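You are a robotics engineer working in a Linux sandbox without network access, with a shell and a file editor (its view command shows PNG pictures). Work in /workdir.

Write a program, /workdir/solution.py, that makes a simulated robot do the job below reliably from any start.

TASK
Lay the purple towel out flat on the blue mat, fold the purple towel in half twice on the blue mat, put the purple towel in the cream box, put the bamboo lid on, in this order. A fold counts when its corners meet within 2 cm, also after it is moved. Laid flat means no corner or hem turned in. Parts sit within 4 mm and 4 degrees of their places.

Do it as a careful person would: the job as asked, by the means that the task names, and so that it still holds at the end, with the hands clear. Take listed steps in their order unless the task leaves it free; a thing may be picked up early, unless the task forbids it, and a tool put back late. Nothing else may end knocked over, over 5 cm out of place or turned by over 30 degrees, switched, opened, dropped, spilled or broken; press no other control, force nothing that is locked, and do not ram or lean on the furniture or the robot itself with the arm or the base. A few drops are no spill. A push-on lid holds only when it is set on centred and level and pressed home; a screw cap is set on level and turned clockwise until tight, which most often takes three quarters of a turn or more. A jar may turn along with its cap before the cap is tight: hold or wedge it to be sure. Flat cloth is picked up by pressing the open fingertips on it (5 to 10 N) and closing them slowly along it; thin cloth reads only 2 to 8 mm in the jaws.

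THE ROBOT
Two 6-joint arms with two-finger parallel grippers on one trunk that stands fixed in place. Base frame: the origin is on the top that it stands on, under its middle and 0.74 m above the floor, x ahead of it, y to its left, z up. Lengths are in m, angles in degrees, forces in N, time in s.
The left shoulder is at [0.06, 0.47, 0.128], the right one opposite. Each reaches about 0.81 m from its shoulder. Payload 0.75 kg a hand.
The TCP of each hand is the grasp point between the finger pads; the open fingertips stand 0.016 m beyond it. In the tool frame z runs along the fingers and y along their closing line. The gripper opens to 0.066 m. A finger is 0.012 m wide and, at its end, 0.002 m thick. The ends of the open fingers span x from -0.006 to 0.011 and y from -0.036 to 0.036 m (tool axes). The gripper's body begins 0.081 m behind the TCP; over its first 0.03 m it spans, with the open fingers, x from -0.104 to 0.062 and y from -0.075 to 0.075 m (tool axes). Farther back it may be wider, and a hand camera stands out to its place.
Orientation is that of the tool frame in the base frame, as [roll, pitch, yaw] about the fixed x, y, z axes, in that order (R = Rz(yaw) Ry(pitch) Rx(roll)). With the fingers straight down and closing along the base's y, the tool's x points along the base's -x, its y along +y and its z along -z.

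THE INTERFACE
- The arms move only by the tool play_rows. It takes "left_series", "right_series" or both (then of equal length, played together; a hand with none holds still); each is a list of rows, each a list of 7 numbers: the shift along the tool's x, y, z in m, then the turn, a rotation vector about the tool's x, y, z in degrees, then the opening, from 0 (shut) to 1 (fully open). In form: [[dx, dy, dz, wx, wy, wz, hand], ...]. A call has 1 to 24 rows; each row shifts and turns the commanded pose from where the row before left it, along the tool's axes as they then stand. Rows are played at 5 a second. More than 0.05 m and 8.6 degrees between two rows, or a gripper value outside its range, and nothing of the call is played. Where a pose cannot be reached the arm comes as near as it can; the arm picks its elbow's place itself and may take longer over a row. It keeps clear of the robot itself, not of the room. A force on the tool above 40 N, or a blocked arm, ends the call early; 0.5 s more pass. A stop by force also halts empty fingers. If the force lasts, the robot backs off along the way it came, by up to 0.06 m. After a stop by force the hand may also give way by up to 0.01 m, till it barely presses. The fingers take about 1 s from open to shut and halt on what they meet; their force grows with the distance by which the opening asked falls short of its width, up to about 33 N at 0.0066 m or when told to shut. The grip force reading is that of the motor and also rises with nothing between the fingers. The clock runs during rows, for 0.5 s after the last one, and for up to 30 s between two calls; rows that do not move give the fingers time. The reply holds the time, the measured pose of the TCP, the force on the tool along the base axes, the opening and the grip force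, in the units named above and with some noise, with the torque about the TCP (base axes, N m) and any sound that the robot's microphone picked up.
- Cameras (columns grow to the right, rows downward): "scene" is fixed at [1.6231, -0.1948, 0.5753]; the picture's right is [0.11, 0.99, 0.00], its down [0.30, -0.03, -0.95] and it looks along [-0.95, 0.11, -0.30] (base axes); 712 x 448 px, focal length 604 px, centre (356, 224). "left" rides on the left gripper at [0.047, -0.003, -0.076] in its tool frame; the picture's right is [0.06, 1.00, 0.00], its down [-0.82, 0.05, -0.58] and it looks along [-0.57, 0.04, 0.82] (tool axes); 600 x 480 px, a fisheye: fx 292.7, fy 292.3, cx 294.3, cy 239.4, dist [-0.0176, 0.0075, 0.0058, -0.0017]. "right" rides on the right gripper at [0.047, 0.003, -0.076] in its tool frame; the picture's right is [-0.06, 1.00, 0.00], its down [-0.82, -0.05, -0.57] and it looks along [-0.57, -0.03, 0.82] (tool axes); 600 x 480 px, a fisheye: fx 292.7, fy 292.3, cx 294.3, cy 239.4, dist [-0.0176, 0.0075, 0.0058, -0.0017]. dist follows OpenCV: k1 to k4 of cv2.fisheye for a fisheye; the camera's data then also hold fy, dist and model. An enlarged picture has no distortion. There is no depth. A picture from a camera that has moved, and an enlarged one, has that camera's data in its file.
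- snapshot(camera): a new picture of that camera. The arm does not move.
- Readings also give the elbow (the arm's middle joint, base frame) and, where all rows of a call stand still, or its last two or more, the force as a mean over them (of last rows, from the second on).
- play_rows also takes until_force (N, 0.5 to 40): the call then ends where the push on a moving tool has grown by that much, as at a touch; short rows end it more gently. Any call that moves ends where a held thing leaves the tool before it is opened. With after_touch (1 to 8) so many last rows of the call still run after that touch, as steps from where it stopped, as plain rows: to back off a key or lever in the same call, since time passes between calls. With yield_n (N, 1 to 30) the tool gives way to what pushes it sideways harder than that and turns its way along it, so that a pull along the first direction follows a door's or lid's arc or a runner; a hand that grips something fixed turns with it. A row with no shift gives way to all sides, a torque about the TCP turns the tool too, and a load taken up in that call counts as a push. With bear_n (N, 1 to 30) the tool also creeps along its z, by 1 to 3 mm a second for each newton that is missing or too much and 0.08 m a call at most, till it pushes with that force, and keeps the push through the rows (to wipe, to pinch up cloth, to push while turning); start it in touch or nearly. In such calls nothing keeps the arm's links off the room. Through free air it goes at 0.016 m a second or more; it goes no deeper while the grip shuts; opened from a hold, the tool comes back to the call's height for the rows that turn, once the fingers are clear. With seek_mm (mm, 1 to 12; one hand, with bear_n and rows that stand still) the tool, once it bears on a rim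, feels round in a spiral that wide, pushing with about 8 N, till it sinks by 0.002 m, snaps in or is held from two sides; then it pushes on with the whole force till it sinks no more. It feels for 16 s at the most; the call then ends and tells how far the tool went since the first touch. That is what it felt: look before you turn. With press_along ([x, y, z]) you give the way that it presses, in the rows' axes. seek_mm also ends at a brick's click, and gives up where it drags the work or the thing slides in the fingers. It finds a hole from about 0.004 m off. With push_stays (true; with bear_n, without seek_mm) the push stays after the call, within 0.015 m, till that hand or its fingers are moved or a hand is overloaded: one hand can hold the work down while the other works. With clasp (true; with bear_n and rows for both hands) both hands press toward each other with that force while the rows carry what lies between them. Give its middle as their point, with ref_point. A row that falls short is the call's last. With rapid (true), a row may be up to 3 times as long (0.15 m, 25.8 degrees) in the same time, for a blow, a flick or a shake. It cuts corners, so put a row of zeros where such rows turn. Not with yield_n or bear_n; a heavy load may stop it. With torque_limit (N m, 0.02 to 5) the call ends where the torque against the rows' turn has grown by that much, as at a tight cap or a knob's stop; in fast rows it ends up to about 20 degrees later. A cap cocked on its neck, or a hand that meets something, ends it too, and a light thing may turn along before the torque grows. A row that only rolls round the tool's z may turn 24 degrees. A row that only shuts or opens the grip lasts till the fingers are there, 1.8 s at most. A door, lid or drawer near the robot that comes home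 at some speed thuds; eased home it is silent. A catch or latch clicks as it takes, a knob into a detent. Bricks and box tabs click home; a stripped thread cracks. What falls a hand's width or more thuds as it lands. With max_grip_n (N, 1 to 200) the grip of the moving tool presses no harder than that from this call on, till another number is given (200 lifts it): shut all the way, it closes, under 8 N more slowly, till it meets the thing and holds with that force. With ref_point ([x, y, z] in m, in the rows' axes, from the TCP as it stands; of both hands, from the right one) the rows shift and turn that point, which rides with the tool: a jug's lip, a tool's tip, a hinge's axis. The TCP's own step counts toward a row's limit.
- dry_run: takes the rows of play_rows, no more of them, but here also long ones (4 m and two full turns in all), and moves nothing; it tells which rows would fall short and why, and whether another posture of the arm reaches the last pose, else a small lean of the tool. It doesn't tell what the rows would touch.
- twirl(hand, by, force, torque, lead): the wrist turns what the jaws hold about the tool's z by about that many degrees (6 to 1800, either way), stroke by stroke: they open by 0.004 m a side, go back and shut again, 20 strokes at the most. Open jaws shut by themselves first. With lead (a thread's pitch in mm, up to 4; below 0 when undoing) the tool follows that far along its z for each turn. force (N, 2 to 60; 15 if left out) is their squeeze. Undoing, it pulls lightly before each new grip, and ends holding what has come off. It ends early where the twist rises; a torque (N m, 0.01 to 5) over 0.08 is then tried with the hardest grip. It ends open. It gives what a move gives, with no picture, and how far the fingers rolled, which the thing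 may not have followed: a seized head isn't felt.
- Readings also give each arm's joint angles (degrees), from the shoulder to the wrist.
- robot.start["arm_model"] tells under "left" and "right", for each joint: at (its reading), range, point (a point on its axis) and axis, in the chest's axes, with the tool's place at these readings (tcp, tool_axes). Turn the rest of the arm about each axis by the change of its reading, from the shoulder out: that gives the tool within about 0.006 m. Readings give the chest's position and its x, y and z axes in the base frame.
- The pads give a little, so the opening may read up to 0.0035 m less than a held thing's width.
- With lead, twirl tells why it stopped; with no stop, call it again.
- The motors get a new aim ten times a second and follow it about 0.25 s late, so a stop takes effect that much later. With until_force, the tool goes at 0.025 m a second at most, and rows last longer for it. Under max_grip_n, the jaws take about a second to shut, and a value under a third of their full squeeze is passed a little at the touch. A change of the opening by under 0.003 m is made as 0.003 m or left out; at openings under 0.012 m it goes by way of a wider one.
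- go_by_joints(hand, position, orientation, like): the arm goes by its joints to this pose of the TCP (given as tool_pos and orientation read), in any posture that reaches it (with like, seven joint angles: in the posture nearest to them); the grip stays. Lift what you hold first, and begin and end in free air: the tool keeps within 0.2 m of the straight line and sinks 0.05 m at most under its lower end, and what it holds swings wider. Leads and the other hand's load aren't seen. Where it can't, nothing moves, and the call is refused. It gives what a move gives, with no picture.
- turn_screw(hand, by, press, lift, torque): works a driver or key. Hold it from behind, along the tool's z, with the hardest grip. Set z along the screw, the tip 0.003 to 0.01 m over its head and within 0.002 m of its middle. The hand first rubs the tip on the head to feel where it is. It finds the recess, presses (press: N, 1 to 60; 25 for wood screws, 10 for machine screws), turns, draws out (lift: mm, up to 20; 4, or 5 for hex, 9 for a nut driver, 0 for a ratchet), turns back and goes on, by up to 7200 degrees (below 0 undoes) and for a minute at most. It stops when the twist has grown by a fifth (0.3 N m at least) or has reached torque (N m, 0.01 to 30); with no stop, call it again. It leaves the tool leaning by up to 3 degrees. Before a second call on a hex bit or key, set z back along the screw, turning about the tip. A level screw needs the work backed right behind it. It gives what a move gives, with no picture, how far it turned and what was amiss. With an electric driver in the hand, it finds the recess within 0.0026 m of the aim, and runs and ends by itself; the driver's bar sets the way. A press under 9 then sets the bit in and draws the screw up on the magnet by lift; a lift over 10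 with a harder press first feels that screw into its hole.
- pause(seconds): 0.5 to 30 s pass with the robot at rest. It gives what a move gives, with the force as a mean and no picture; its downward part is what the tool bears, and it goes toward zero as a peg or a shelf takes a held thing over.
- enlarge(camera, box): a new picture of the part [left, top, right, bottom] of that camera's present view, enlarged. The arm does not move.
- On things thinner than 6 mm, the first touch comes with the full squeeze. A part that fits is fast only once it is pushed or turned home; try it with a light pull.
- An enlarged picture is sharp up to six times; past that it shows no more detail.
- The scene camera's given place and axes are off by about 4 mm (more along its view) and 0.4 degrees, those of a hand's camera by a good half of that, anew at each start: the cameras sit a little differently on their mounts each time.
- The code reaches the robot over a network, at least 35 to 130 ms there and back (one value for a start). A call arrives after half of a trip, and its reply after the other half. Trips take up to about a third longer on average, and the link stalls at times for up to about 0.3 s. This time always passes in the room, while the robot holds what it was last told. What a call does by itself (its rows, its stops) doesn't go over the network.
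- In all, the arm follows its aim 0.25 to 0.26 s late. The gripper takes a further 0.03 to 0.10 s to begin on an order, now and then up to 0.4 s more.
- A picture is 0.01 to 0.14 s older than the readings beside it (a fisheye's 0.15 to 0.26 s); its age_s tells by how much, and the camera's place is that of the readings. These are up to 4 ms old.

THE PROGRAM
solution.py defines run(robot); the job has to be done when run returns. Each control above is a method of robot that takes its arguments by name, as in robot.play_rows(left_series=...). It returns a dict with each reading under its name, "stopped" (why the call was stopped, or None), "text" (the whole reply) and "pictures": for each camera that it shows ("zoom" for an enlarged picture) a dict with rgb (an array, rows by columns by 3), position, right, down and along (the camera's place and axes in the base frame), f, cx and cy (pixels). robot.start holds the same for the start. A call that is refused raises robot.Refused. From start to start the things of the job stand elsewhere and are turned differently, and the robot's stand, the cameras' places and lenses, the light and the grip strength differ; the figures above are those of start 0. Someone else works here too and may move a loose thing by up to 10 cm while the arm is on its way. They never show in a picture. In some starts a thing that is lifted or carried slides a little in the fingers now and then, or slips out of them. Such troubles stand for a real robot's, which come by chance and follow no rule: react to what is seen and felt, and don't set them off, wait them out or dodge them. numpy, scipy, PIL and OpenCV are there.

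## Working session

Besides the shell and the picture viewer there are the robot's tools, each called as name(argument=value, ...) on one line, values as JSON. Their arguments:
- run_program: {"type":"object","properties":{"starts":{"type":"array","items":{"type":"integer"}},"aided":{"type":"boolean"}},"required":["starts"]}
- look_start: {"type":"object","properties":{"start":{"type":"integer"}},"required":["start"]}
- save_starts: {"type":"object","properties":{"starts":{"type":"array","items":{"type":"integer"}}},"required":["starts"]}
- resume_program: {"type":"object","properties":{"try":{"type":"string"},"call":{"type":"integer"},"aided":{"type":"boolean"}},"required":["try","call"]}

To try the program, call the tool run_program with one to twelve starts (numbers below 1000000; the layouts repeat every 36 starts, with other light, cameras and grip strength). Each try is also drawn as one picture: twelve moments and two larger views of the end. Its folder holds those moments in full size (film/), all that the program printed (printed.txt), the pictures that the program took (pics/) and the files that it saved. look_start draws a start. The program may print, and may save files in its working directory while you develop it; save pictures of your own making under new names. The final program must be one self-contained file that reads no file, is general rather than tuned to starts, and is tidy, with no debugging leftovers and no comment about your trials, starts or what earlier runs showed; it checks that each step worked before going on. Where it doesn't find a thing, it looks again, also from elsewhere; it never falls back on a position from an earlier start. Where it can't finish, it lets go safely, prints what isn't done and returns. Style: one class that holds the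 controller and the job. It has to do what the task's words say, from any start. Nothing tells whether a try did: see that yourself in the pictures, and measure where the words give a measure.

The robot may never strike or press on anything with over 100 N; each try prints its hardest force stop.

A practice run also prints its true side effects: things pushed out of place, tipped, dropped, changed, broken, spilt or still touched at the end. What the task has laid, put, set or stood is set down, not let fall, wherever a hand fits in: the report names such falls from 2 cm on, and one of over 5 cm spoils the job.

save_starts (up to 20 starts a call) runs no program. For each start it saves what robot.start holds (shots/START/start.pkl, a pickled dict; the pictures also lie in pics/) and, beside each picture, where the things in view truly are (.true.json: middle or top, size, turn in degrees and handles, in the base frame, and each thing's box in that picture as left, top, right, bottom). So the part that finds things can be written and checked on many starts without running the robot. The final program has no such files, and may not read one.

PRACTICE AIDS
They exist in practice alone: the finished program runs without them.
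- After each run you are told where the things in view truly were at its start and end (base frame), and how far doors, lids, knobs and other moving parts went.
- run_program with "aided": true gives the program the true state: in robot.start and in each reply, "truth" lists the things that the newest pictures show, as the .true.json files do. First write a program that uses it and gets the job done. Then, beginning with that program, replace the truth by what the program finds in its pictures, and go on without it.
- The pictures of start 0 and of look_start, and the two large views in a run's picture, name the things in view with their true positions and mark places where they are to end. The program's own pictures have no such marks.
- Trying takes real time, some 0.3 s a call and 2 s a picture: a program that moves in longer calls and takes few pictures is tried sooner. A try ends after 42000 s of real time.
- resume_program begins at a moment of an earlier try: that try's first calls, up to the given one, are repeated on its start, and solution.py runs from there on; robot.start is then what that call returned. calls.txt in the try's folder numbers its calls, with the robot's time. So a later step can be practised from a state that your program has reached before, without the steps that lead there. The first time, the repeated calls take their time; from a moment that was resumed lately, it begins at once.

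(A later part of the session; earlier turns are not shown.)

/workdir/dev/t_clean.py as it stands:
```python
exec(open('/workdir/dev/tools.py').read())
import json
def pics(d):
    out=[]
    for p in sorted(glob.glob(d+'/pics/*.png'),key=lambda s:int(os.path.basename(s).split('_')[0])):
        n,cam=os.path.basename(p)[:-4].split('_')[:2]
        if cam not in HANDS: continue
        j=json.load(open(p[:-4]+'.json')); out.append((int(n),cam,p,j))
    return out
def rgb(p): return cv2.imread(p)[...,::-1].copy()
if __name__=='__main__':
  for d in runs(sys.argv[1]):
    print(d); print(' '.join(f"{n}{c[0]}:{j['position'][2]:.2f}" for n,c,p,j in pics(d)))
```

run_program(starts=[185,192,199,206])

```text
start 185: the program ran to its end; ended at 383 s after 286 calls; force stops 0; side effects: none; picture: runs/122_start185/film.png
truly, at the start (base frame, m): purple towel middle [0.365, 0.474, 0.026], its own corners [[0.365, 0.393, 0.003], [0.466, 0.501, 0.009], [0.253, 0.519, 0.003], [0.394, 0.383, 0.04]], 23% lying open; blue mat top [0.335, 0.105, 0.0], turned 90.0 degrees; cream box top [0.285, -0.24, 0.005], turned 84.0 degrees; cream box middle [0.285, -0.24, 0.028], turned 84.0 degrees; bamboo lid middle [0.327, -0.482, 0.017], turned 97.0 degrees
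truly, at the end (base frame, m): purple towel middle [0.29, -0.256, 0.021], its own corners [[0.378, -0.332, 0.027], [0.369, -0.33, 0.038], [0.363, -0.33, 0.043], [0.353, -0.327, 0.021]], 24% lying open; blue mat top [0.335, 0.105, 0.0], turned 90.0 degrees; cream box top [0.29, -0.236, 0.005], turned 84.0 degrees; cream box middle [0.29, -0.236, 0.028], turned 84.0 degrees; bamboo lid middle [0.29, -0.236, 0.065], turned 84.0 degrees
Trying again: the towel is not where it was.
Trying again: the load slipped out of the fingers.
Trying again: the fingers missed the knob.
The job is done.

start 192: the program ran to its end; ended at 283 s after 207 calls; force stops 0; side effects: none; picture: runs/122_start192/film.png
truly, at the start (base frame, m): purple towel middle [0.345, 0.416, 0.025], its own corners [[0.339, 0.338, 0.003], [0.447, 0.436, 0.011], [0.229, 0.486, 0.003], [0.366, 0.327, 0.046]], 23% lying open; blue mat top [0.335, 0.105, 0.0], turned 90.0 degrees; cream box top [0.269, -0.245, 0.005], turned 90.0 degrees; cream box middle [0.269, -0.245, 0.028], turned 90.0 degrees; bamboo lid middle [0.334, -0.474, 0.017], turned 90.0 degrees
truly, at the end (base frame, m): purple towel middle [0.274, -0.259, 0.02], its own corners [[0.354, -0.329, 0.02], [0.355, -0.326, 0.033], [0.348, -0.33, 0.041], [0.353, -0.333, 0.016]], 24% lying open; blue mat top [0.335, 0.105, 0.0], turned 90.0 degrees; cream box top [0.272, -0.239, 0.005], turned 89.0 degrees; cream box middle [0.272, -0.239, 0.028], turned 89.0 degrees; bamboo lid middle [0.273, -0.239, 0.065], turned 89.0 degrees; plug-in lamp tube middle [0.242, -0.36, -0.177], turned 90.0 degrees; plug-in lamp tube middle [0.242, -0.305, -0.177], turned 90.0 degrees; plug-in lamp tube middle [0.242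, -0.415, -0.177], turned 90.0 degrees; plug-in lamp tube middle [0.242, -0.25, -0.177], turned 90.0 degrees
The job is done.

start 199: the program ran to its end; ended at 867 s after 565 calls; force stops 0; side effects: none; picture: runs/122_start199/film.png
truly, at the start (base frame, m): purple towel middle [0.395, 0.393, 0.022], its own corners [[0.377, 0.313, 0.003], [0.508, 0.388, 0.01], [0.311, 0.474, 0.003], [0.404, 0.314, 0.048]], 28% lying open; blue mat top [0.385, 0.055, 0.0], turned 90.0 degrees; cream box top [0.355, -0.268, 0.005], turned 83.0 degrees; cream box middle [0.355, -0.268, 0.028], turned 83.0 degrees; bamboo lid middle [0.369, -0.525, 0.017], turned 96.0 degrees
truly, at the end (base frame, m): purple towel middle [0.357, -0.281, 0.021], its own corners [[0.443, -0.352, 0.031], [0.434, -0.359, 0.014], [0.419, -0.365, 0.013], [0.428, -0.359, 0.044]], 24% lying open; blue mat top [0.385, 0.055, 0.0], turned 90.0 degrees; cream box top [0.361, -0.263, 0.005], turned 81.0 degrees; cream box middle [0.361, -0.263, 0.028], turned 81.0 degrees; bamboo lid middle [0.362, -0.262, 0.065], turned 80.0 degrees
Trying again: the towel is not where it was.
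Trying again: the towel is not where it was.
Trying again: the towel did not hang by a corner.
Trying again: the load slipped out of the fingers.
Trying again: the towel did not hang by a corner.
Trying again: the load slipped out of the fingers.
Trying again: the fingers missed the knob.
The job is done.

start 206: the program ran to its end; ended at 343 s after 258 calls; force stops 0; side effects: none; picture: runs/122_start206/film.png
truly, at the start (base frame, m): purple towel middle [0.357, 0.481, 0.026], its own corners [[0.359, 0.399, 0.003], [0.458, 0.509, 0.01], [0.245, 0.525, 0.003], [0.387, 0.39, 0.041]], 22% lying open; blue mat top [0.385, 0.155, 0.0], turned 90.0 degrees; cream box top [0.373, -0.171, 0.005], turned 90.0 degrees; cream box middle [0.373, -0.171, 0.028], turned 90.0 degrees; bamboo lid middle [0.324, -0.425, 0.017], turned 97.0 degrees; mirror pan middle [0.319, 0.35, -0.172], turned 90.0 degrees; lamp cover board middle [0.245, 0.35, -0.187], turned 90.0 degrees
truly, at the end (base frame, m): purple towel middle [0.382, -0.184, 0.02], its own corners [[0.454, -0.261, 0.019], [0.471, -0.249, 0.018], [0.458, -0.258, 0.035], [0.454, -0.261, 0.011]], 25% lying open; blue mat top [0.385, 0.155, 0.0], turned 90.0 degrees; cream box top [0.377, -0.167, 0.005], turned 89.0 degrees; cream box middle [0.377, -0.167, 0.028], turned 89.0 degrees; bamboo lid middle [0.378, -0.166, 0.065], turned 89.0 degrees
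The job is done.
```

```bash
cd /workdir/dev; cat job.py
```

```text
class TowelJob:
    """Spreads the towel, folds it twice, puts it in the box and closes the box."""

    def __init__(self, robot):
        self.robot = robot
        self.reading = robot.start
        self.offsets = {hand: np.zeros(9) for hand in HANDS}
        self.doubt = {hand: np.diag(OFFSET_SPREAD**2) for hand in HANDS}
        self.mat_doubt = np.diag([0.025, 0.025, 0, 0, 0, 0])**2
        self.mounts = {hand: [] for hand in HANDS}
        self.cast = {}
        self.grip = {hand: 1.0 for hand in HANDS}
        self.holding = set()
        self.mat = self.box = self.box_seen = self.lid = self.load_at = None
        self.knob_offset = 0.0
        self.just_moved = False
        self.tried_tips = []
        self.doubled = self.layered = False
        self.laid_ways = []
        self.overreach = [0.0, 0.0]
        self.undone = ["lay the towel flat", "fold it once", "fold it twice", "put it in the box", "put the lid on"]

    def run(self):
        steps = list(self.undone)
        try:
            self.find_mat()
            self.pack_towel(steps)
            self.close_box()
            self.undone = []
        except (Setback, self.robot.Refused) as problem:
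            print(f"Stopped: {problem}.")
        self.recover()
        print("Not done: " + ", ".join(self.undone) + "." if self.undone else "The job is done.")

    # ------------------------------------------------------------ moving

    def pose(self, hand):
        """The hand's pose: its reading, corrected by the joints' offsets."""
        tcp, axes = read_pose(self.reading, hand)
        error = error_model(hand, tcp, axes) @ self.offsets[hand]
        axes = rotation(error[3:]) @ axes
        return pose_of(hand, tcp + error[:3] + TCP_TO_TIP * axes[:, 2], axes)

    def aim(self, hand, pose):
        axes = axes_of(pose)
        tcp = pose[:3] - TCP_TO_TIP * axes[:, 2]
        error = np.zeros(6)
        for _ in range(2):
            error = error_model(hand, tcp - error[:3], rotation(-error[3:]) @ axes) @ self.offsets[hand]
        return with_sag(hand, *eased(hand, tcp - error[:3], rotation(-error[3:]) @ axes))

    def play(self, paths, **options):
        """One call through poses that have the grip as a seventh number."""
        series, longest = {}, LONGEST_ROW * (3 if options.get("rapid") else 1)
        for hand, path in paths.items():
            tcp, axes = with_sag(hand, *read_pose(self.reading, hand))
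            rows = series[hand + "_series"] = []
            for pose in path:
                next_tcp, next_axes = self.aim(hand, pose)
                row = np.array([(next_tcp - tcp) @ axes, Rotation.from_matrix(axes.T @ next_axes).as_rotvec(degrees=True)])
                row *= (longest / np.maximum(np.linalg.norm(row, axis=1), longest))[:, None]
                rows.append([*row.ravel().tolist(), float(np.clip(pose[6], 0, 1))])
                tcp, axes = tcp + axes @ row[0], axes @ rotation(np.radians(row[1]))
            self.grip[hand] = rows[-1][6]
        self.reading, self.just_moved = self.robot.play_rows(**series, **options), True
        if "right" in self.holding:
            self.load_at = self.pose("right")
        stopped = self.reading["stopped"]
        if stopped and "left the tool" not in stopped:
            raise Setback(stopped)
        lost = {hand for hand in self.holding if self.reading[hand + "_opening"] < 0.0012}
        if lost:
            self.holding -= lost
            raise Setback("the load slipped out of the fingers")

    def plan(self, ways, grip, step):
        last = {hand: np.append(self.pose(hand), self.grip[hand] if grip is None else grip) for hand in ways}
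        paths = {hand: [] for hand in ways}
        for goals in zip(*ways.values()):
            goals = {hand: np.append(goal[:6], last[hand][6]) for hand, goal in zip(ways, goals)}
            changes = [goals[hand] - last[hand] for hand in ways]
            count = 1 + int(max(max(np.linalg.norm(change[:3]) / step,
                                    (abs(change[3]) + np.linalg.norm(change[4:6])) / 8) for change in changes))
            for hand in ways:
                paths[hand] += list(np.linspace(last[hand], goals[hand], count + 1)[1:])
            last = goals
        return {hand: np.array(path) for hand, path in paths.items()}

    def move(self, ways, grip=None, step=0.04):
        """Lead each hand through its list of poses; the hands pass their waypoints together."""
        failures = 0
        while len(next(iter(ways.values()))):
            paths = self.plan(ways, grip, step)
            self.play({hand: path[:24] for hand, path in paths.items()})
            gaps = np.max([np.linalg.norm((path[:24, :6] - self.pose(hand)) * np.repeat([1, 0.002], 3), axis=1)
                           for hand, path in paths.items()], axis=0)
            arrived = gaps[-1] < 0.03 and not self.reading["stopped"]
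            failures += not arrived
            if failures > 3:
                raise Setback("a hand does not get to its place")
            done = len(gaps) if arrived else min(gaps.argmin() + 1, len(gaps) - 1)
            ways = {hand: path[done:] for hand, path in paths.items()}

    def settle(self, goals, within=0.0025):
        """Go to the poses, and again while the joints' friction leaves a hand short of its own."""
        for _ in range(3):
            self.move({hand: [goal] for hand, goal in goals.items()})
            if all(np.linalg.norm((self.pose(hand) - goal)[:3]) < within for hand, goal in goals.items()):
                break

    def travel(self, goals, grip=1.0):
        """Take empty hands to their poses, above all that stands on the table; an idle hand goes aside."""
        ways = {}
        for hand in HANDS:
            if hand in goals or hand not in self.holding:
                now, goal = self.pose(hand), goals[hand] if hand in goals else posture(hand, *PARKING[hand])
                ends = [pose if pose[2] > CLEAR_HEIGHT else posture(hand, pose[:2], CLEAR_HEIGHT, pose[3]) for pose in (now, goal)]
                if hand in goals or np.linalg.norm((now - goal)[:3]) > 0.03:
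                    ways[hand] = [*ends, goal]
        for hand, other in (HANDS, HANDS[::-1]):
            if len(ways) == 2 and np.linalg.norm((self.pose(hand) - ways[other][-1])[:2]) < 0.22:
                self.move({hand: ways.pop(hand)}, grip)
        if ways:
            self.move(ways, grip)

    def release(self, hands, grip, retreat=(0.0, 0.0, 0.05)):
        self.holding -= set(hands)
        self.play({hand: [[*self.pose(hand), grip]] for hand in hands})
        self.move({hand: [self.pose(hand) + [*retreat, 0, 0, 0]] for hand in hands})

    def recover(self):
        """Set down what the hands still hold, open them and take them out of the way."""
        for step in (self.bend_elbows, self.set_down, lambda: self.travel({})):
            try:
                step()
            except (Setback, self.robot.Refused) as problem:
                print(f"While clearing the hands: {problem}.")
                self.holding.clear()

    def bend_elbows(self):
        """An arm that is nearly straight stalls on its own friction in straight moves, but not by its joints."""
        for hand in HANDS:
            if self.reading[hand + "_joint angles"][3] < 20:
                tcp = read_pose(self.reading, hand)[0]
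                goal = tcp + 0.07 * unit(SHOULDER[hand] - tcp) + [0, 0, 0.05]
                self.reading = self.robot.go_by_joints(hand=hand, position=goal.tolist(), orientation=self.reading[hand + "_orientation"])

    def set_down(self):
        if self.holding and self.lid is not None:
            self.put_lid_back()
        elif self.holding:
            ways = {}
            for hand in self.holding:
                now = self.pose(hand)
                y = np.clip(now[1], *self.mat[1] + ([0.16, 0.25] if hand == "left" else [-0.11, -0.08]))
                x = self.mat[0] + (0.07 if now[0] < self.mat[0] else -0.1)
                ways[hand] = [posture(hand, (now[0], y), max(now[2], 0.08), now[3]), posture(hand, (x, y), 0.03, now[3])]
            self.move(ways)
            self.release(list(ways), 0.7)

    # ------------------------------------------------------------ looking

    def picture(self, camera):
        """Pictures lag behind the readings, so the arms come to rest first."""
        if self.just_moved:
            self.reading, self.just_moved = self.robot.pause(seconds=0.5), False
        picture = self.robot.snapshot(camera=camera)["pictures"][camera]
        if camera not in self.cast:
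            self.cast[camera] = colour_cast(make_view(picture))
        return make_view(picture, self.cast[camera])

    def look(self, hand, by_mat=True):
        """A picture of the hand's camera. The mat's lines in it tell the camera's place and the joints' offsets."""
        view = self.picture(hand)
        tcp, axes = read_pose(self.reading, hand)
        if self.reading[hand + "_opening"] > 0.0655 and tcp[2] > 0.2:
            shift = mount_shift(view, tcp, axes)
            if shift is not None:
                self.mounts[hand].append(shift)
        if self.mounts[hand]:
            view.at = view.at + axes @ np.median(self.mounts[hand], axis=0)
        model, doubt = error_model(hand, tcp, axes), self.doubt[hand]
        error, variance = model @ self.offsets[hand], model @ doubt @ model.T + np.diag(PLAY_SPREAD**2) + self.mat_doubt
        fit = fit_to_mat(view, tcp, error, variance, self.mat) if by_mat else None
        view.exact = fit is not None
        if view.exact:
            gain = doubt @ model.T @ np.linalg.inv(variance)
            self.offsets[hand] = self.offsets[hand] + gain @ (fit[0] - error)
            self.doubt[hand] = doubt - gain @ (variance - fit[1]) @ gain.T
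            mat_error = self.mat_doubt @ np.linalg.solve(variance, fit[0] - error)
            self.mat[:2] -= mat_error[:2]
            error, self.mat_doubt = fit[0] - mat_error, np.zeros((6, 6))
        return move_view(view, tcp, error)

    def find_mat(self):
        """Find the mat with the scene camera, and tie both hands' readings to it."""
        for _ in range(3):
            view = self.picture("scene")
            plan = from_above(view, mat_mask(view).astype(np.float32) - table_mask(view), 0.0, 2)
            self.mat, score = match_rectangle(plan, MAT_HALF, (0.2, 0.4, -0.4), WORKTOP, 0.0)
            if score > 0.35:
                break
            self.travel({})
        else:
            raise Setback("the mat is not in sight")
        loose = list(HANDS)
        for offset, height in (((-0.08, 0.0), 0.29), ((-0.02, 0.02), 0.24), ((-0.12, -0.02), 0.2)):
            sides = {"left": (0, 0.16), "right": (0, -0.19)}
            self.travel({hand: posture(hand, self.mat[:2] + offset + sides[hand], height, 0) for hand in HANDS})
            for hand in list(loose):
                if self.look(hand).exact:
                    loose.remove(hand)
            if not loose:
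                return
        raise Setback("a hand's camera does not make out the mat")

    def towel_spots(self):
        """Places to look for the towel: where the scene camera shows it, then all along the table."""
        view = self.picture("scene")
        mask = morph(from_above(view, towel_mask(view, 0.3), 0.01) > 0.5, cv2.MORPH_CLOSE, 9) & WORKTOP
        count, labels, stats, _ = cv2.connectedComponentsWithStats(mask.astype(np.uint8))
        spots = [self.mat[:2] + [0, side] for side in (0.0, 0.3, -0.3)]
        if count > 1 and stats[1:, 4].max() * CELL**2 > 0.004:
            spots.insert(0, PLAN[labels == 1 + stats[1:, 4].argmax()].mean(0))
        return spots

    def hand_for(self, spot):
        return "left" if spot[1] > self.mat[1] - MAT_HALF[1] + 0.05 else "right"

    def survey(self, height):
        """The towel's outline and creases, seen from as many places as it takes."""
        for spot in self.towel_spots():
            aims, views = {self.hand_for(spot): spot - [0.04, 0]}, []
            if abs(spot[1] - self.mat[1]) < 0.15:
                aims = {"left": spot + [-0.06, 0.13], "right": spot + [-0.06, -0.13]}
            while len(views) < 5:
                self.travel({hand: posture(hand, np.maximum(aim, [0.2, -1]), 0, 0, standoff=0.32) for hand, aim in aims.items()})
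                views += [self.look(hand) for hand in aims]
                towel = outline_of(views, height)
                if towel is None or towel.unseen.sum() < 8:
                    break
                unseen = towel.points[towel.unseen]
                missing = unseen[cKDTree([view.at[:2] for view in views]).query(unseen)[0].argmax()]
                aims = {self.hand_for(missing): missing}
            if towel is not None:
                towel.creases = max((creases_of(view, height) for view in views), key=len)
                return towel
        raise Setback("the towel is not in sight")

    def find_case(self, places, height, weights, refine, where, by_mat):
        """The pose of the box or the lid, seen from straight above it by the right hand."""
        for place in places:
            for _ in range(3):
                spot = place[:2] - 0.02 * heading(place[2])
                self.travel({"right": posture("right", spot, 0.255 + height, place[2])})
                view = self.look("right", by_mat)
                plan = from_above(view, np.where(in_sight(view), warmth(view) - 0.1, 0), height, 2)
                found, score = match_rectangle(np.where(where[::2, ::2], plan, -0.14), CASE_HALF, weights, where & WORKTOP, place[2])
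                if score < 0.05:
                    break
                if np.linalg.norm(found[:2] - place[:2]) > 0.035:
                    found[2] = place[2] + np.clip(found[2] - place[2], -25, 25)
                elif abs(found[2] - place[2]) < 12:
                    pose, hits = refine(view, np.array([*found[:2], height, found[2], 0, 0]))
                    if np.sort(hits)[1] > 0.5:
                        return pose, view
                place = found
        raise Setback("the box or the lid is not in sight")

    def places(self, known, sides):
        """Where to look for a thing (x, y, yaw): where it was last seen, then at these distances from the mat."""
        return ([] if known is None else [known[[0, 1, 3]]]) + [np.array([0.33, self.mat[1] + side, 0]) for side in sides]

    def find_box(self):
        self.box, view = self.find_case(self.places(self.box, (-0.36, -0.52, -0.2)), RIM_HEIGHT, (-0.6, 1.6, -1), fit_box,
                                        PLAN[..., 1] < self.mat[1] + MAT_HALF[1], True)
        self.box_seen = self.picture("scene")
        return view

    def find_lid(self):
        """The lid's pose: on the table or, once it has been carried, also on the box or leaning on its wall."""
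        depth = depth_in(self.box, PLAN)
        rests = [(self.places(self.lid, (-0.58, -0.42, -0.2)), PLUG + PLATE, 0, depth < 0)]
        if self.lid is not None:
< truncated lines 288-504 >
... for y, drop in trail]})
        return hold

    def take_tail(self):
        """With the right hand, take the corner that lies opposite the held one."""
        for attempt in range(3):
            self.travel({"right": posture("right", (0.25, -0.01), 0.17, 80)})
            tail = outline_of([self.look("right")], LAYER)
            if tail is None or tail.points[:, 1].min() > 0.21:
                raise Setback("the towel's free corner has not trailed out")
            tip = tail.points[tail.points[:, 1].argmin()]
            inward = unit(self.pose("left")[:2] - tip)
            try:
                self.pinch(tail, {"right": (tip + (0.025 + 0.005 * attempt) * inward, bearing(inward))}, 1.0)
                return
            except Setback:
                if "left" not in self.holding or attempt == 2:
                    raise

    def lay_by_diagonal(self, yaw):
        """Lay the doubled towel down with a brisk start, so that both hanging corners trail."""
        y, yaws = self.towel_place()[1] + 0.035, (yaw, 90)
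        self.move(self.pair([(0.28, 0.27)], y, 0.36, yaws))
        self.move(self.pair([(0.18, 0.3), (0.14, 0.275)], y, 0.405, yaws))
        sweep = ((0.22, 0.235), (0.28, 0.18), (0.32, 0.13), (0.35, 0.09), (0.375, 0.06), (0.4, 0.04), (0.42, 0.025), (0.435, 0.02))
        self.play({hand: [[*pose, 0] for pose in way] for hand, way in self.pair(sweep, y, 0.405, yaws).items()}, rapid=True)
        self.release(HANDS, 0.6, (0, 0, 0.07))

    def fold_across(self, towel):
        """Fold the far edge onto the near one, with a hand at either corner.

        The upper layer is set a little to the right, since the next fold pushes its left end out."""
        def arc(stages):
            return {hand: [swung(hand, posture(hand, starts[hand] + share * (goals[hand] - starts[hand]), height, yaws[hand]), lean * outward)
                           for share, height, lean in stages] for hand in HANDS}

        near_right, near_left, far_left, far_right = quad_of(towel)[0]
        self.layered, self.laid_ways = True, []
        self.pinch_edge(towel, far_left, far_right, 1)
        starts = {hand: self.pose(hand)[:2] for hand in HANDS}
        along = unit(near_right - near_left)
        outward = across(along)
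        yaws = {"left": bearing(along), "right": bearing(-along)}
        corners = {"left": near_left + 0.018 * outward, "right": near_right + 0.018 * outward}
        offsets = {hand: (HELD_HEM - self.overreach[0]) * outward + (FOLD_SHIFT + side * EDGE_INSET) * along
                   for hand, side in zip(HANDS, (1, -1))}
        goals = {hand: corners[hand] + offsets[hand] for hand in HANDS}
        try:
            self.move(arc([(0.2, 0.06, 0), (0.6, 0.07, 5)]))
            for hand in HANDS:
                goals[hand] = corner_near(self.look(hand), corners[hand], LAYER) + offsets[hand]
            self.move(arc([(0.8, 0.052, 24)]))
            self.settle({hand: way[0] for hand, way in arc([(1, 0.02, 30)]).items()}, 0.006)
        except Setback:
            back = {hand: way for hand, way in arc([(0.5, 0.09, 0), (-0.08, 0.02, 0)]).items() if hand in self.holding}
            if back:
                self.move(back)
                self.release(list(back), 0.5)
            raise
        self.release(HANDS, 0.4, (*-0.02 * outward, 0.04))

    def fold_along(self, towel):
        """Fold the left end onto the right one. The fingers swing back on the way, which draws the layers straight."""
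        def pose(spot, height, lean):
            return swung("left", posture("left", spot, height, yaw), -lean * along)

        near_right, near_left, far_left, far_right = quad_of(towel)[0]
        along = unit(near_right + far_right - near_left - far_left)
        outward, yaw = across(along), bearing(across(along))
        self.scoop("left", towel, near_left + FOLD_INSET * unit(far_left - near_left), along, 2)
        start = self.pose("left")[:2]
        ends = towel.points[np.linalg.norm(towel.points - near_right, axis=1) < 0.025]
        goal = ((ends @ outward).min() + FOLD_INSET + 0.007) * outward + ((ends @ along).max() + self.overreach[1] - 0.0505) * along
        rising = ((0.02, 0.035, 0), (0.1, 0.07, 15), (0.3, 0.12, 45), (0.62, 0.125, 35))
        self.move({"left": [pose(start + share * (goal - start), height, lean) for share, height, lean in rising]}, grip=0)
        self.look("left")
        sinking = ((0.04, 0.1, 15), (0.015, 0.075, 5), (0.004, 0.05, 0))
        self.move({"left": [pose(goal - back * along, height, lean) for back, height, lean in sinking]})
        self.settle({"left": pose(goal, 0.036, 0)})
        self.let_down("left", -along, 0.006)
        self.slide_clear(near_right + (FOLDED_TWICE[1] * outward - FOLDED_TWICE[0] * along) / 2, yaw)

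    def slide_clear(self, middle, yaw):
        """Slide the folded towel under the open fingertips, so that the right hand has room beside the box."""
        right = max(left_wall(self.box)[:, 1].max() + STACK_ROOM, self.mat[1] - MAT_HALF[1] + 0.03)
        shift = np.maximum([self.mat[0] - 0.09, right + FOLDED_TWICE[0] / 2] - middle, 0)
        if np.linalg.norm(shift) > 0.008:
            self.move({"left": [posture("left", middle, height, yaw) for height in (0.06, 3 * LAYER)]}, grip=1.0)
            here = self.pose("left")
            self.play({"left": [[*here + [*share * shift, 0, 0, 0, 0], 1] for share in [0] * 3 + [*np.linspace(0, 1, 9)]]}, bear_n=3)
            self.move({"left": [self.pose("left") + [0, 0, 0.05, 0, 0, 0]]})

    def inner_tip(self, hand, inward, opening):
        here = self.pose(hand)
        closing = axes_of(here)[:, 1]
        return here[:3] + opening / 2 * closing * np.sign(closing[:2] @ inward)

    def let_down(self, hand, inward, held):
        """Open about the inner fingertip, so that the outer one lets the held edge down, and lift off outward."""
        pin, opening = self.inner_tip(hand, inward, held), held + 0.033
        stages = np.linspace((held, self.pose(hand)[4:] @ inward), (opening, 0), 11)[1:]
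        self.holding.clear()
        self.play({hand: [pinning(pin, inward, *stage) for stage in stages]})
        pin = self.inner_tip(hand, inward, opening)
        self.play({hand: [pinning(pin + [*-out * inward, rise], inward, opening + 0.6 * out, 0)
                          for out, rise in ((0.002, 0.004), (0.006, 0.012), (0.012, 0.03), (0.012, 0.06))]})

    def scoop(self, hand, towel, edge, inward, layers):
        """Pin the layers with the inner finger, and slide the outer one under their edge."""
        opening, depth, rise = SCOOPS[layers]
        edge = towel.points[np.linalg.norm(towel.points - edge, axis=1).argmin()]
        stages = [(gap, min(np.degrees(np.arcsin(min(rise / gap, 1))), MOST_TILT))
                  for gap in np.linspace(opening, STACK_HELD * layers / 4, 13)]

        def pose(height):
            return pinning(np.array([*edge + depth * inward, height]), inward, *stages[0])[:6]

        self.travel({hand: pose(rise + 0.058)}, opening / FULL_OPENING)
        edge = edge + (self.found_again(hand, towel, edge, 0.8 * layers * LAYER) - edge) @ inward * inward
        self.settle({hand: pose(layers * LAYER + 0.014)}, 0.003)
        self.move({hand: [pose(rise)]})
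        self.play({hand: [[*self.pose(hand), self.grip[hand]]] * 4}, bear_n=6)
        pin = self.inner_tip(hand, inward, opening)
        rows = [pinning(pin, inward, *stage) for stage in stages[1:]]
        self.play({hand: [*rows, [*rows[-1][:6], 0]]}, bear_n=6)
        self.holding.add(hand)

    def carry_stack(self, origin, inward, stages):
        """Lead the stack's held end through stages: how far inward of the origin, and how high."""
        poses = [posture("right", origin + ahead * inward, height, yaw_across(inward)) for ahead, height in stages]
        self.move({"right": [swung("right", pose, (CARRY_TILT - pose[4:] @ inward) * inward) for pose in poses]}, grip=0)

    def release_stack(self, inward):
        """Open about the inner fingertip, so that the outer one lets the hems down, and lift off."""
        pin = self.inner_tip("right", inward, STACK_HELD)
        stages = np.linspace((0, STACK_HELD, CARRY_TILT), (0.003, 0.05, 3), 11)[1:]
        self.holding.clear()
        self.play({"right": [pinning(pin - [*out * inward, 0], inward, opening, tilt) for out, opening, tilt in stages]})
        self.move({"right": [self.pose("right") + [0, 0, 0.06, 0, 0, 0]]})

    def put_in_box(self, towel):
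        """Lift the folded towel by its loose corners, which hang it askew, and lay it in the box.

        Laying rolls the crease, so that the top half comes short; a last short drag rolls it back."""
        near_right, near_left, far_left, far_right = quad_of(towel)[0]
        inward = unit(near_left + far_left - near_right - far_right)
        edge = near_right + STACK_INSET * unit(far_right - near_right)
        home = edge + 0.097 * inward
        self.find_box()
        way, way_back = -heading(self.box[3] - STACK_SKEW), heading(bearing(inward) - STACK_SKEW)
        middle = self.box[:2] - 0.033 * across(heading(self.box[3]))
        self.scoop("right", towel, edge, inward, 4)
        self.carry_stack(home, inward, [(-0.045, 0.055)])
        if self.reading["right_opening"] < STACK_LEAST:
            self.carry_stack(home, inward, LAYING[-1:])
            self.release_stack(inward)
            raise Setback("the fingers did not catch all layers")
        self.carry_stack(home, inward, [(-0.027, 0.08), (0.023, 0.16), (0.023, 0.25)])
        for stages in (LAYING[:2], LAYING[2:5]):
            self.carry_stack(middle, way, stages)
            moved = self.box_moved()
            if moved or self.reading["right_opening"] < STACK_LEAST:
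                self.carry_stack(middle, way, LAYING[:1])
                self.carry_stack(home, way_back, LAYING)
                self.release_stack(way_back)
                raise Setback("the box was moved" if moved else "a layer slipped out of the fingers")
        self.carry_stack(middle, way, LAYING[5:])
        self.release_stack(way)
        towel = outline_of([self.find_box()], 0.004 + 4 * LAYER)
        if towel is None or depth_in(self.box, towel.points).min() < -0.002:
            raise Setback("the towel does not lie inside the box")
        if not self.folds_held(towel):
            raise Setback("the folds came apart in the box")

    # ------------------------------------------------------------ the lid

    def close_box(self):
        for attempt in range(6):
            try:
                lid = None if self.lid is None else self.find_lid()
                if lid is not None and lid[2] > 0.025:
                    self.grip_knob(lid)
                    self.put_lid_back()
                self.put_lid_on(watch_box=attempt < 3)
                return
            except Setback as problem:
                print(f"Trying again: {problem}.")
                self.recover()
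        raise Setback("the lid does not go on")

    def put_lid_on(self, watch_box):
        """Measure the box from close above it, fetch the lid, seat it, and check it from the same place."""
        self.find_box()
        over_box = posture("right", self.box[:2], LID_CARRY, self.box[3])
        self.travel({"right": over_box})
        self.box, hits = fit_box(self.look("right"), self.box, 2.0)
        if np.sort(hits)[1] < 0.3:
            raise Setback("the box is not where it was")
        self.lid = self.grip_knob(self.find_lid())
        self.move({"right": [self.lid + [0, 0, LID_CARRY - self.lid[2], 0, 0, 0], over_box]})
        seated = self.box + [0, 0, PLATE, 0, 0, 0]
        seat = self.held_lid()(seated)
        if watch_box and self.box_moved():
            raise Setback("the box was moved")
        self.settle({"right": seat + [0, 0, PLUG + 0.007, 0, 0, 0]}, 0.002)
        downhill = np.zeros(2)
        for _ in range(4):
            self.work_in(0.006 * downhill, seat[2])
            self.move({"right": [over_box]}, grip=1.0)
            lid, hits = fit_lid(self.look("right", False), seated)
            off = lid - seated
            if np.sort(hits)[1] < 0.3:
                break
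            if off[2] < 0.0025 and np.linalg.norm(off[4:]) < 1.0:
                return
            downhill = -unit(off[4:])
            self.grip_knob(lid)
            seat[2] = seated[2] + KNOB_GRIP
        raise Setback("the lid did not sink into its seat")

    def grip_knob(self, lid):
        """Take the lid by its knob; gives the lid's pose as seen from close by."""
        self.travel({"right": raised(lid, 0.055)})
        lid, hits = fit_lid(self.look("right", False), lid)
        if np.sort(hits)[1] < 0.3:
            raise Setback("the lid is not where it was")
        self.settle({"right": raised(lid, KNOB_GRIP)})
        self.knob_offset = (lid - self.pose("right"))[:2] @ heading(lid[3])
        self.play({"right": [[*self.pose("right"), 0]]})
        if not 0.015 < self.reading["right_opening"] < 0.034:
            self.release(["right"], 1.0)
            raise Setback("the fingers missed the knob")
        self.holding.add("right")
        return lid

    def held_lid(self):
        """A function that gives the hand's pose for a pose of the lid, as the lid now sits in the fingers."""
        view, hand = self.look("right", False), self.pose("right")
        guess = hand + [*self.knob_offset * heading(hand[3]), -KNOB_GRIP, 0, 0, 0]
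        lid, hits = fit_rectangle(view, view.red - view.blue, CASE_HALF, guess,
                                  np.array([0.001, 0.001, 0.005, 3, 4, 4]), (0.025, 0.01, 0.004), 0.02)
        if np.sort(hits)[1] < 0.1:
            raise Setback("the lid cannot be made out in the hand")
        offset, twist = (hand - lid)[:3] @ axes_of(lid), axes_of(lid).T @ axes_of(hand)
        return lambda goal: pose_of("right", goal[:3] + axes_of(goal) @ offset, axes_of(goal) @ twist)

    def work_in(self, shift, height):
        """Circle the lid under a light push until its plug sinks into the box, and let go of it."""
        for radius in (0.008, 0.013):
            circle = [shift + radius * heading(self.box[3] + angle) for angle in range(0, 421, 30)]
            here = self.pose("right")
            self.play({"right": [[*(here + [*spot, 0, 0, 0, 0]), 0] for spot in [(0, 0)] * 5 + circle + [shift] * 3]}, bear_n=3)
            if -0.01 < self.pose("right")[2] - height < 0.005:
                self.release(["right"], 0.6, (0, 0, 0.035))
                return
        raise Setback("the lid does not find its seat")

    def put_lid_back(self):
        now = self.pose("right")
        above = np.array([*now[:2], LID_CARRY, now[3], 0, 0]), self.lid + [0, 0, LID_CARRY - self.lid[2], 0, 0, 0]
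        self.move({"right": [*above, self.lid + [0, 0, 0.03, 0, 0, 0]]})
        self.settle({"right": self.lid + [0, 0, KNOB_GRIP + 0.002, 0, 0, 0]}, 0.004)
        self.release(["right"], 0.6)


def run(robot):
    TowelJob(robot).run()
```

```bash
cd /workdir/dev; cat t_r2.py; cat t_sv.py; cat mk.sh; ls ../runs/122_start185 ../runs/122_start185/film; ls ../runs/122_start185/pics | wc -l; nproc
```

```text
"""Fast replay of fold-2 and in-box checks of clean runs."""
exec(open('/workdir/dev/t_sv.py').read().split("\nif __name__=='__main__':\n    d=")[0])
exec(open('/workdir/dev/job.py').read())
f=lambda a: str((np.asarray(a)*1000).round().astype(int).tolist()).replace(', ',' ')
start=pickle.load(open('/workdir/shots/0/start.pkl','rb')); MOUNT={}
for h in HANDS:
    tcp,axes=read_pose(start,h); v=make_view(start['pictures'][h]); MOUNT[h]=((v.at-tcp)@axes,axes.T@v.axes)
class R:
    start={}; Refused=Exception
    def snapshot(s,camera): return {'pictures':{camera:s.pic}}
class Rep:
    def __init__(s,d):
        s.A=allpics(d); s.r=R(); s.j=TowelJob(s.r); n,t,c,p,js=s.A[0]; s.r.pic=js|{'rgb':rgb(p)}; view=s.j.picture('scene')
        s.j.mat,_=match_rectangle(from_above(view, mat_mask(view).astype(np.float32) - table_mask(view), 0.0, 2), MAT_HALF, (0.2, 0.4, -0.4), WORKTOP, 0.0)
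        s.c={}
        for i in range(1,8):
            if s.A[i][2]!='scene': s.v(i)
    def v(s,i):
        if i not in s.c:
            n,t,h,p,js=s.A[i]; s.r.pic=js|{'rgb':rgb(p)}; v=make_view(s.r.pic); axes=v.axes@MOUNT[h][1].T; tcp=v.at-axes@MOUNT[h][0]
            s.j.reading={h+'_tool_pos':tcp,h+'_orientation':Rotation.from_matrix(axes).as_euler('xyz',degrees=True),h+'_opening':0.066 if v.at[2]>0.33 else 0}
            s.c[i]=s.j.look(h)
        return s.c[i]
def check(towel,v,index,folds):
    quad=quad_of(towel)[0]; sides=np.array(sorted(quad[[index-1,index-3]]-quad[index],key=np.linalg.norm))
    try: return corner_gap(v,quad[index],unit(sides),LAYER*2**folds),np.linalg.norm(sides,axis=1)
    except Setback: return np.zeros(2),np.zeros(2)
if __name__=='__main__':
  ims=[]
  for name in sys.argv[1:]:
    d='/workdir/runs/'+name; P=Rep(d); A=P.A; s=name.split('start')[1]; z=lambda i:A[i][4]['position'][2]; out=[]
    for i,(n,t,h,p,js) in enumerate(A[:-1]):
        if h!='right' or z(i)<0.33 or i<8: continue
        k=i-1
        pair=A[k][2]=='left' and z(k)>0.33
        if pair:
            k-=1
            while A[k][2]=='scene': k-=1
            if not(A[k][2]=='left' and 0.19<z(k)<0.235 and A[k-1][2]=='left' and z(k-1)<0.2): continue
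            vs=[P.v(i-1),P.v(i)]; tw=outline_of(vs,4*LAYER); tw.creases=max((creases_of(u,4*LAYER) for u in vs),key=len)
            close=A[i+1][2]=='right' and 0.18<z(i+1)<0.24
            g,L_=check(tw,P.v(i+1),0,2) if close else (np.zeros(2),np.zeros(2))
            print(s,f'{t:.0f}',' F2',f(quad_of(tw)[1]),'size',has_size(tw,FOLDED_TWICE,0.016),'inner',np.sum(depths_in_towel(tw, tw.creases[:, :2]) > 0.03),'close',close,'gap',f(g),f(np.linalg.norm(g)),'hidden',f(2*L_[1]-g[1]-0.362),'area',round(tw.area,4),'open',flush=True)
            u=P.v(i+1) if close else vs[1]; c=quad_of(tw)[0]; q=project(u,[*(c[0] if close else c.mean(0)),0.02]).astype(int); x,y=np.clip(q[0]-150,0,300),np.clip(q[1]-130,0,255)
            ims.append(label(u.rgb[y:y+225,x:x+300].copy(),f'{s} {t:.0f} F2')); out.append(('F2',t,tw,vs,u if close else None))
        elif js['position'][1]<-0.1 and A[i-1][2]=='scene' and A[i-2][2]=='scene' and A[i-3][2]=='right' and z(i-3)<0.2:
            tw=outline_of([P.v(i)],0.004+4*LAYER); k=i+1
            while A[k][2]=='scene' or z(k)>0.33 and k<i+3: k+=1
            close=0.18<z(k)<0.24 and k<=i+3
            if tw is None: continue
            g,L_=check(tw,P.v(k),3,2) if close else (np.zeros(2),np.zeros(2))
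            print(s,f'{t:.0f}','  BOX',f(quad_of(tw)[1]),'covers',covers(tw,FOLDED_TWICE),'gap',f(g),f(np.linalg.norm(g)),flush=True)
            u=P.v(k) if close else P.v(i); q=project(u,[*quad_of(tw)[0][3],0.02]).astype(int); x,y=np.clip(q[0]-150,0,300),np.clip(q[1]-130,0,255)
            ims.append(label(u.rgb[y:y+225,x:x+300].copy(),f'{s} {t:.0f} BOX')); out.append(('BOX',t,tw,[P.v(i)],u if close else None))
    pickle.dump(out,open(f'/tmp/r2_{s}.pkl','wb'))
  sheet(ims,5)
exec(open('/workdir/dev/t_clean.py').read().split("if __name__")[0])
def allpics(d):
    T={int(l.split()[0]):float(l.split()[1]) for l in open(d+'/calls.txt')}
    allp=sorted(glob.glob(d+'/pics/*.png'),key=lambda s:int(os.path.basename(s).split('_')[0]))[3:]
    snaps=[int(l.split()[0]) for l in open(d+'/calls.txt') if 'snapshot' in l]
    return [(n,T[n],os.path.basename(p)[:-4].split('_')[1],p,json.load(open(p[:-4]+'.json'))) for n,p in zip(snaps,allp)]
if __name__=='__main__':
    d=f'/workdir/runs/{sys.argv[1]}'; A=allpics(d); ims=[]; lo,hi=float(sys.argv[2]),float(sys.argv[3])
    for i,(n,t,cam,p,j) in enumerate(A[:-2]):
        if not lo<=t<hi or cam=='scene' or A[i-1][2]!='scene' or j['position'][2]<0.33: continue
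        if cam=='right' and j['position'][1]<-0.1: tag='box'
        else: tag=''
        v=make_view(j|{'rgb':rgb(p)})
        im=topv(v,.1,.6,-.4 if tag else -.2,.2 if tag else .4,.0033)
        if cam=='left' and A[i+1][2]=='right':
            u=make_view(A[i+1][4]|{'rgb':rgb(A[i+1][3])}); im2=topv(u,.1,.6,-.2,.4,.0033); im[:,:im.shape[1]*2//5]=im2[:,:im.shape[1]*2//5]
        ims.append(label(im[:152,:182],f'{t:.0f} #{n} {tag}'))
    print(len(ims)); sheet(ims,9)
#!/bin/bash
# mk.sh clean | dev [extra]
cd /workdir
if [ "$1" = clean ]; then cat dev/core.py dev/sight.py dev/job.py > solution.py; else cat dev/core.py dev/sight.py dev/job.py dev/devjob.py $2 > solution.py; fi
python -m py_compile solution.py && python -m pyflakes solution.py 2>/dev/null | head
../runs/122_start185:
calls.txt
film
film.png
pics
printed.txt
solution.py

../runs/122_start185/film:
00_0s.png
01_18s.png
02_50s.png
03_86s.png
04_112s.png
05_143s.png
06_184s.png
07_233s.png
08_270s.png
09_297s.png
10_351s.png
11_383s.png
168
2
```

```bash
cd /workdir/dev; sed -n 286,470p job.py
```

```text
        if self.lid is not None:
            rests.insert(int(depth_in(self.box, self.load_at[:2]) < 0.02), (self.places(self.load_at, ()), RIM_HEIGHT + PLATE, 0, depth > -0.1))
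            rests.append((self.places(self.load_at, ()), 0.04, 18, depth < 0))
        for places, height, tilt, where in rests:
            lean = [0, 0, 0, 0, *tilt * unit(self.box[:2] - (self.box if self.lid is None else self.lid)[:2])]
            with suppress(Setback):
                return self.find_case(places, height, (0.6, 0.4, -1), lambda view, guess: fit_lid(view, guess + lean), where, False)[0]
        raise Setback("the lid is not in sight")

    def box_moved(self):
        """Whether the box's foot, as the scene camera sees it, has changed since the box was found."""
        before, now = self.box_seen, self.picture("scene")
        toward = (PLAN - self.box[:2]) @ unit(now.at[:2] - self.box[:2])
        band = (np.abs(depth_in(self.box, PLAN)) < 0.035) & (toward > 0.02)
        if self.lid is not None:
            band &= depth_in(self.lid, PLAN) < -0.04
        for view in (before, now):
            band &= from_above(view, in_sight(view) & ~morph(towel_mask(view, 0.2), cv2.MORPH_DILATE, 7)) > 0.99
        was, stands = (from_above(view, np.clip(warmth(view), 0, 0.15))[band] for view in (before, now))
        return band.any() and np.mean(np.abs(stands - was) > 0.08) > 0.08

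    # ------------------------------------------------------------ the towel

    def pack_towel(self, steps):
        """Look at the towel, take the step that its state calls for, and so on until it lies in the box."""
        folds = -1
        for _ in range(MOST_ROUNDS):
            try:
                if self.box is None or self.box_moved():
                    self.find_box()
                    self.make_room()
                towel = self.survey(LAYER * 2**min(folds + 1, 2))
                folds = self.progress(towel, folds)
                self.undone = steps[folds + 1:]
                (self.spread, self.fold_across, self.fold_along, self.put_in_box)[folds + 1](towel)
                if folds == 2:
                    self.undone = steps[-1:]
                    return
            except Setback as problem:
                print(f"Trying again: {problem}.")
                self.recover()
        raise Setback("the towel does not come to lie as it should")

    def progress(self, towel, folds):
        """The number of good folds that the towel now has, at most one more than before; -1 unless it is flat."""
        quad, _ = quad_of(towel)
        overhang = (np.abs(quad - self.mat[:2]) - MAT_HALF).max()
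        if folds >= 1 and has_size(towel, FOLDED_TWICE, 0.016):
            return 2 if is_smooth(towel) and self.corners_meet(towel, {"right": 0}, 2) else -1
        if folds >= 0 and has_size(towel, FOLDED_ONCE, 0.012) and overhang < 0.06:
            return 1 if self.corners_meet(towel, {"left": 1, "right": 0}, 1) else -1
        square = abs(bearing(quad[1] - quad[0]) - 90) < 8
        return 0 if lies_flat(towel) and overhang < 0.004 and square and quad[:, 0].min() > 0.17 else -1

    def corner_views(self, towel, indices, top):
        """Look at corners of the quad (an index for each hand) from just outside.

        Yields the view, the corner, and its short and long side."""
        quad = quad_of(towel)[0]
        sides = {hand: np.array(sorted(quad[[index - 1, index - 3]] - quad[index], key=np.linalg.norm))
                 for hand, index in indices.items()}
        self.travel({hand: posture(hand, quad[index] + [0.032, -0.015] @ unit(sides[hand]), 0.095 + top, bearing(sides[hand][0]))
                     for hand, index in indices.items()})
        for hand, index in indices.items():
            yield self.look(hand), quad[index], sides[hand]

    def corners_meet(self, towel, indices, folds):
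        """A top layer that falls short shows its edge; one that reaches too far makes the folded towel longer."""
        top = LAYER * 2**folds
        for view, corner, sides in self.corner_views(towel, indices, top):
            gap = corner_gap(view, corner, unit(sides), top)
            hidden = 2 * np.linalg.norm(sides[folds - 1]) - gap[folds - 1] - BOTH_HALVES[folds - 1]
            if max(np.linalg.norm(gap), hidden) > MOST_GAP:
                self.overreach[folds - 1] += np.clip(gap[folds - 1] - hidden, -0.0025, 0.0025)
                return False
        return True

    def folds_held(self, towel):
        """Whether the towel in the box still has its size, with its four corners together."""
        if not covers(towel, FOLDED_TWICE):
            return False
        view, corner, sides = next(self.corner_views(towel, {"right": 3}, 4 * LAYER))
        sight = view, corner, unit(sides), 4 * LAYER
        return np.linalg.norm(corner_gap(*sight)) < MOST_GAP_IN_BOX and belly(*sight) < MOST_BELLY

    def found_again(self, hand, towel, spot, height):
        """A spot by the towel's outline, as the hand's camera now shows it from close by."""
        near = outline_of([self.look(hand)], height)
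        shift = near and shift_between(towel, near, spot)
        if shift is None:
            raise Setback("the towel is not where it was")
        return spot + shift

    def pinch(self, towel, spots, grip):
        """Press the open fingertips on the cloth and close them. Spots: a hand's place and yaw."""
        def pose(hand, height):
            spot, yaw = spots[hand]
            return posture(hand, spot, height, level_yaw(hand, spot, yaw), True)

        hands = list(spots)
        self.travel({hand: pose(hand, 0.05 + LAYER) for hand in hands}, grip)
        spots = {hand: (self.found_again(hand, towel, spot, LAYER), yaw) for hand, (spot, yaw) in spots.items()}
        self.settle({hand: pose(hand, 0.012 + LAYER) for hand in hands}, 0.003)
        self.move({hand: [pose(hand, LAYER)] for hand in hands})
        self.play({hand: [[*self.pose(hand), row] for row in [grip] * 4 + [0]] for hand in hands}, bear_n=5)
        self.holding |= set(hands)
        self.move({hand: [pose(hand, 0.04 + LAYER)] for hand in hands}, grip=0)

    def pinch_edge(self, towel, left, right, way):
        """Take a long edge by its two ends; way is 1 for the far edge and -1 for the near one."""
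        along = unit(right - left)
        inward = -way * across(along)
        self.pinch(towel, {"left": (left + EDGE_INSET * along + EDGE_BITE * inward, bearing(along)),
                           "right": (right - EDGE_INSET * along + EDGE_BITE * inward, bearing(-along))}, EDGE_GRIP)

    def pair(self, way, y, gap, yaws=(-90, 90)):
        """Poses for both hands, a gap apart, along a list of (x, height)."""
        return {hand: [posture(hand, (x, y + side * gap / 2), height, yaw, height < 0.015) for x, height in way]
                for hand, side, yaw in zip(HANDS, (1, -1), yaws)}

    def towel_place(self):
        """Where the flat towel is to lie: the x of its near edge and the y of its middle."""
        right = max(-0.07, left_wall(self.box)[:, 1].max() + BOX_GAP, self.mat[1] - MAT_HALF[1] + 0.025)
        return np.clip(0.2, self.mat[0] - 0.168, self.mat[0] - 0.14), min(right + TOWEL_LENGTH / 2, self.mat[1] + LEEWAY)

    def make_room(self):
        """Nudge the box aside if it stands where the flat towel has to lie."""
        wall = left_wall(self.box)
        excess = np.clip(wall[:, 1] + BOX_GAP - (self.towel_place()[1] - TOWEL_LENGTH / 2), 0, 0.04)
        if excess.max() > 0.01:
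            spot, out = np.average(wall, axis=0, weights=excess + 0.4 * excess.sum()), across(heading(self.box[3]))
            start, end = (posture("right", spot + away * out, 0.035, self.box[3])
                          for away in (0.02, -(excess.mean() + excess.max()) / 2))
            self.travel({"right": start}, 0)
            self.move({"right": [end, start]}, step=0.008)
            self.travel({}, 0)
            self.find_box()

    def spread(self, towel):
        """Lay the towel down by its diagonal, which opens a long edge; then lay it out by its long edges in turn."""
        doubled, self.doubled = self.doubled, False
        edges = {-1: upper_edge(towel)} if doubled else {}
        if towel.area > OPEN_AREA and len(self.laid_ways) < 5:
            first = -self.laid_ways[-1] if self.laid_ways else 1
            edges = {way: outer_edge(towel, way) for way in (first, -first)}
        way = next((way for way, edge in edges.items() if edge), None)
        if self.hand_for(towel.points.mean(0)) == "right" or self.layered and towel.area < OPEN_AREA:
            self.shake_out(towel)
        elif way:
            self.laid_ways.append(way)
            self.lay_out(towel, *edges[way], way)
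        else:
            self.laid_ways = []
            yaw = self.hang_by_tip(towel)
            self.take_tail()
            self.lay_by_diagonal(yaw)
            self.doubled = True

    def lay_out(self, towel, left, right, way):
        """Hang the towel by a long edge and draw it down on the mat, outward (way 1) or inward (-1)."""
        self.pinch_edge(towel, left, right, way)
        near, y = self.towel_place()
        gap = min(np.linalg.norm(right - left) + 0.007, TOWEL_LENGTH) - 2 * EDGE_INSET
        end = near + TOWEL_WIDTH / 2 + way * (TOWEL_WIDTH / 2 - HELD_HEM)
        start = np.clip(end - way * 0.35, 0.13, 0.55)
        self.move(self.pair([((left[0] + right[0] + 2 * start) / 4, 0.23), (start, 0.32)], y, gap))
        curve = ((0.265, 0.24), (0.18, 0.19), (0.088, 0.115), (0.02, 0.04), (0.0, 0.012))
        self.move(self.pair([(end - way * rest, height) for rest, height in curve], y, gap))
        self.release(HANDS, 0.5, (0, 0, 0.08))

    def shake_out(self, towel):
        """Lift the towel by its top layer, so that any folds fall open, and trail it down on the mat."""
        middle, yaw = towel.points.mean(0), 0.0
        hand, boxed = "left" if middle[1] > 0.2 else "right", depth_in(self.box, middle) > -0.05
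        spots = np.linspace(towel.points[(towel.points @ [1 if boxed else -1, -1]).argmax()], middle, 12)
        spot = spots[np.minimum(depths_in_towel(towel, spots), 0.045).argmax()]
        if boxed:
            yaw, room = self.box[3], CASE_HALF - [0.06, 0.06]
            spot = self.box[:2] + turn(yaw)[:2, :2] @ np.clip((spot - self.box[:2]) @ turn(yaw)[:2, :2], -room, room)
        self.layered = False
        for grip in (0.58, EDGE_GRIP, 1.0):
            self.travel({hand: posture(hand, spot, 0.075, yaw)}, grip)
            self.play({hand: [[*self.pose(hand), row] for row in [grip] * 23 + [0]]}, bear_n=5)
            if self.reading[hand + "_opening"] > 0.002:
                break
```

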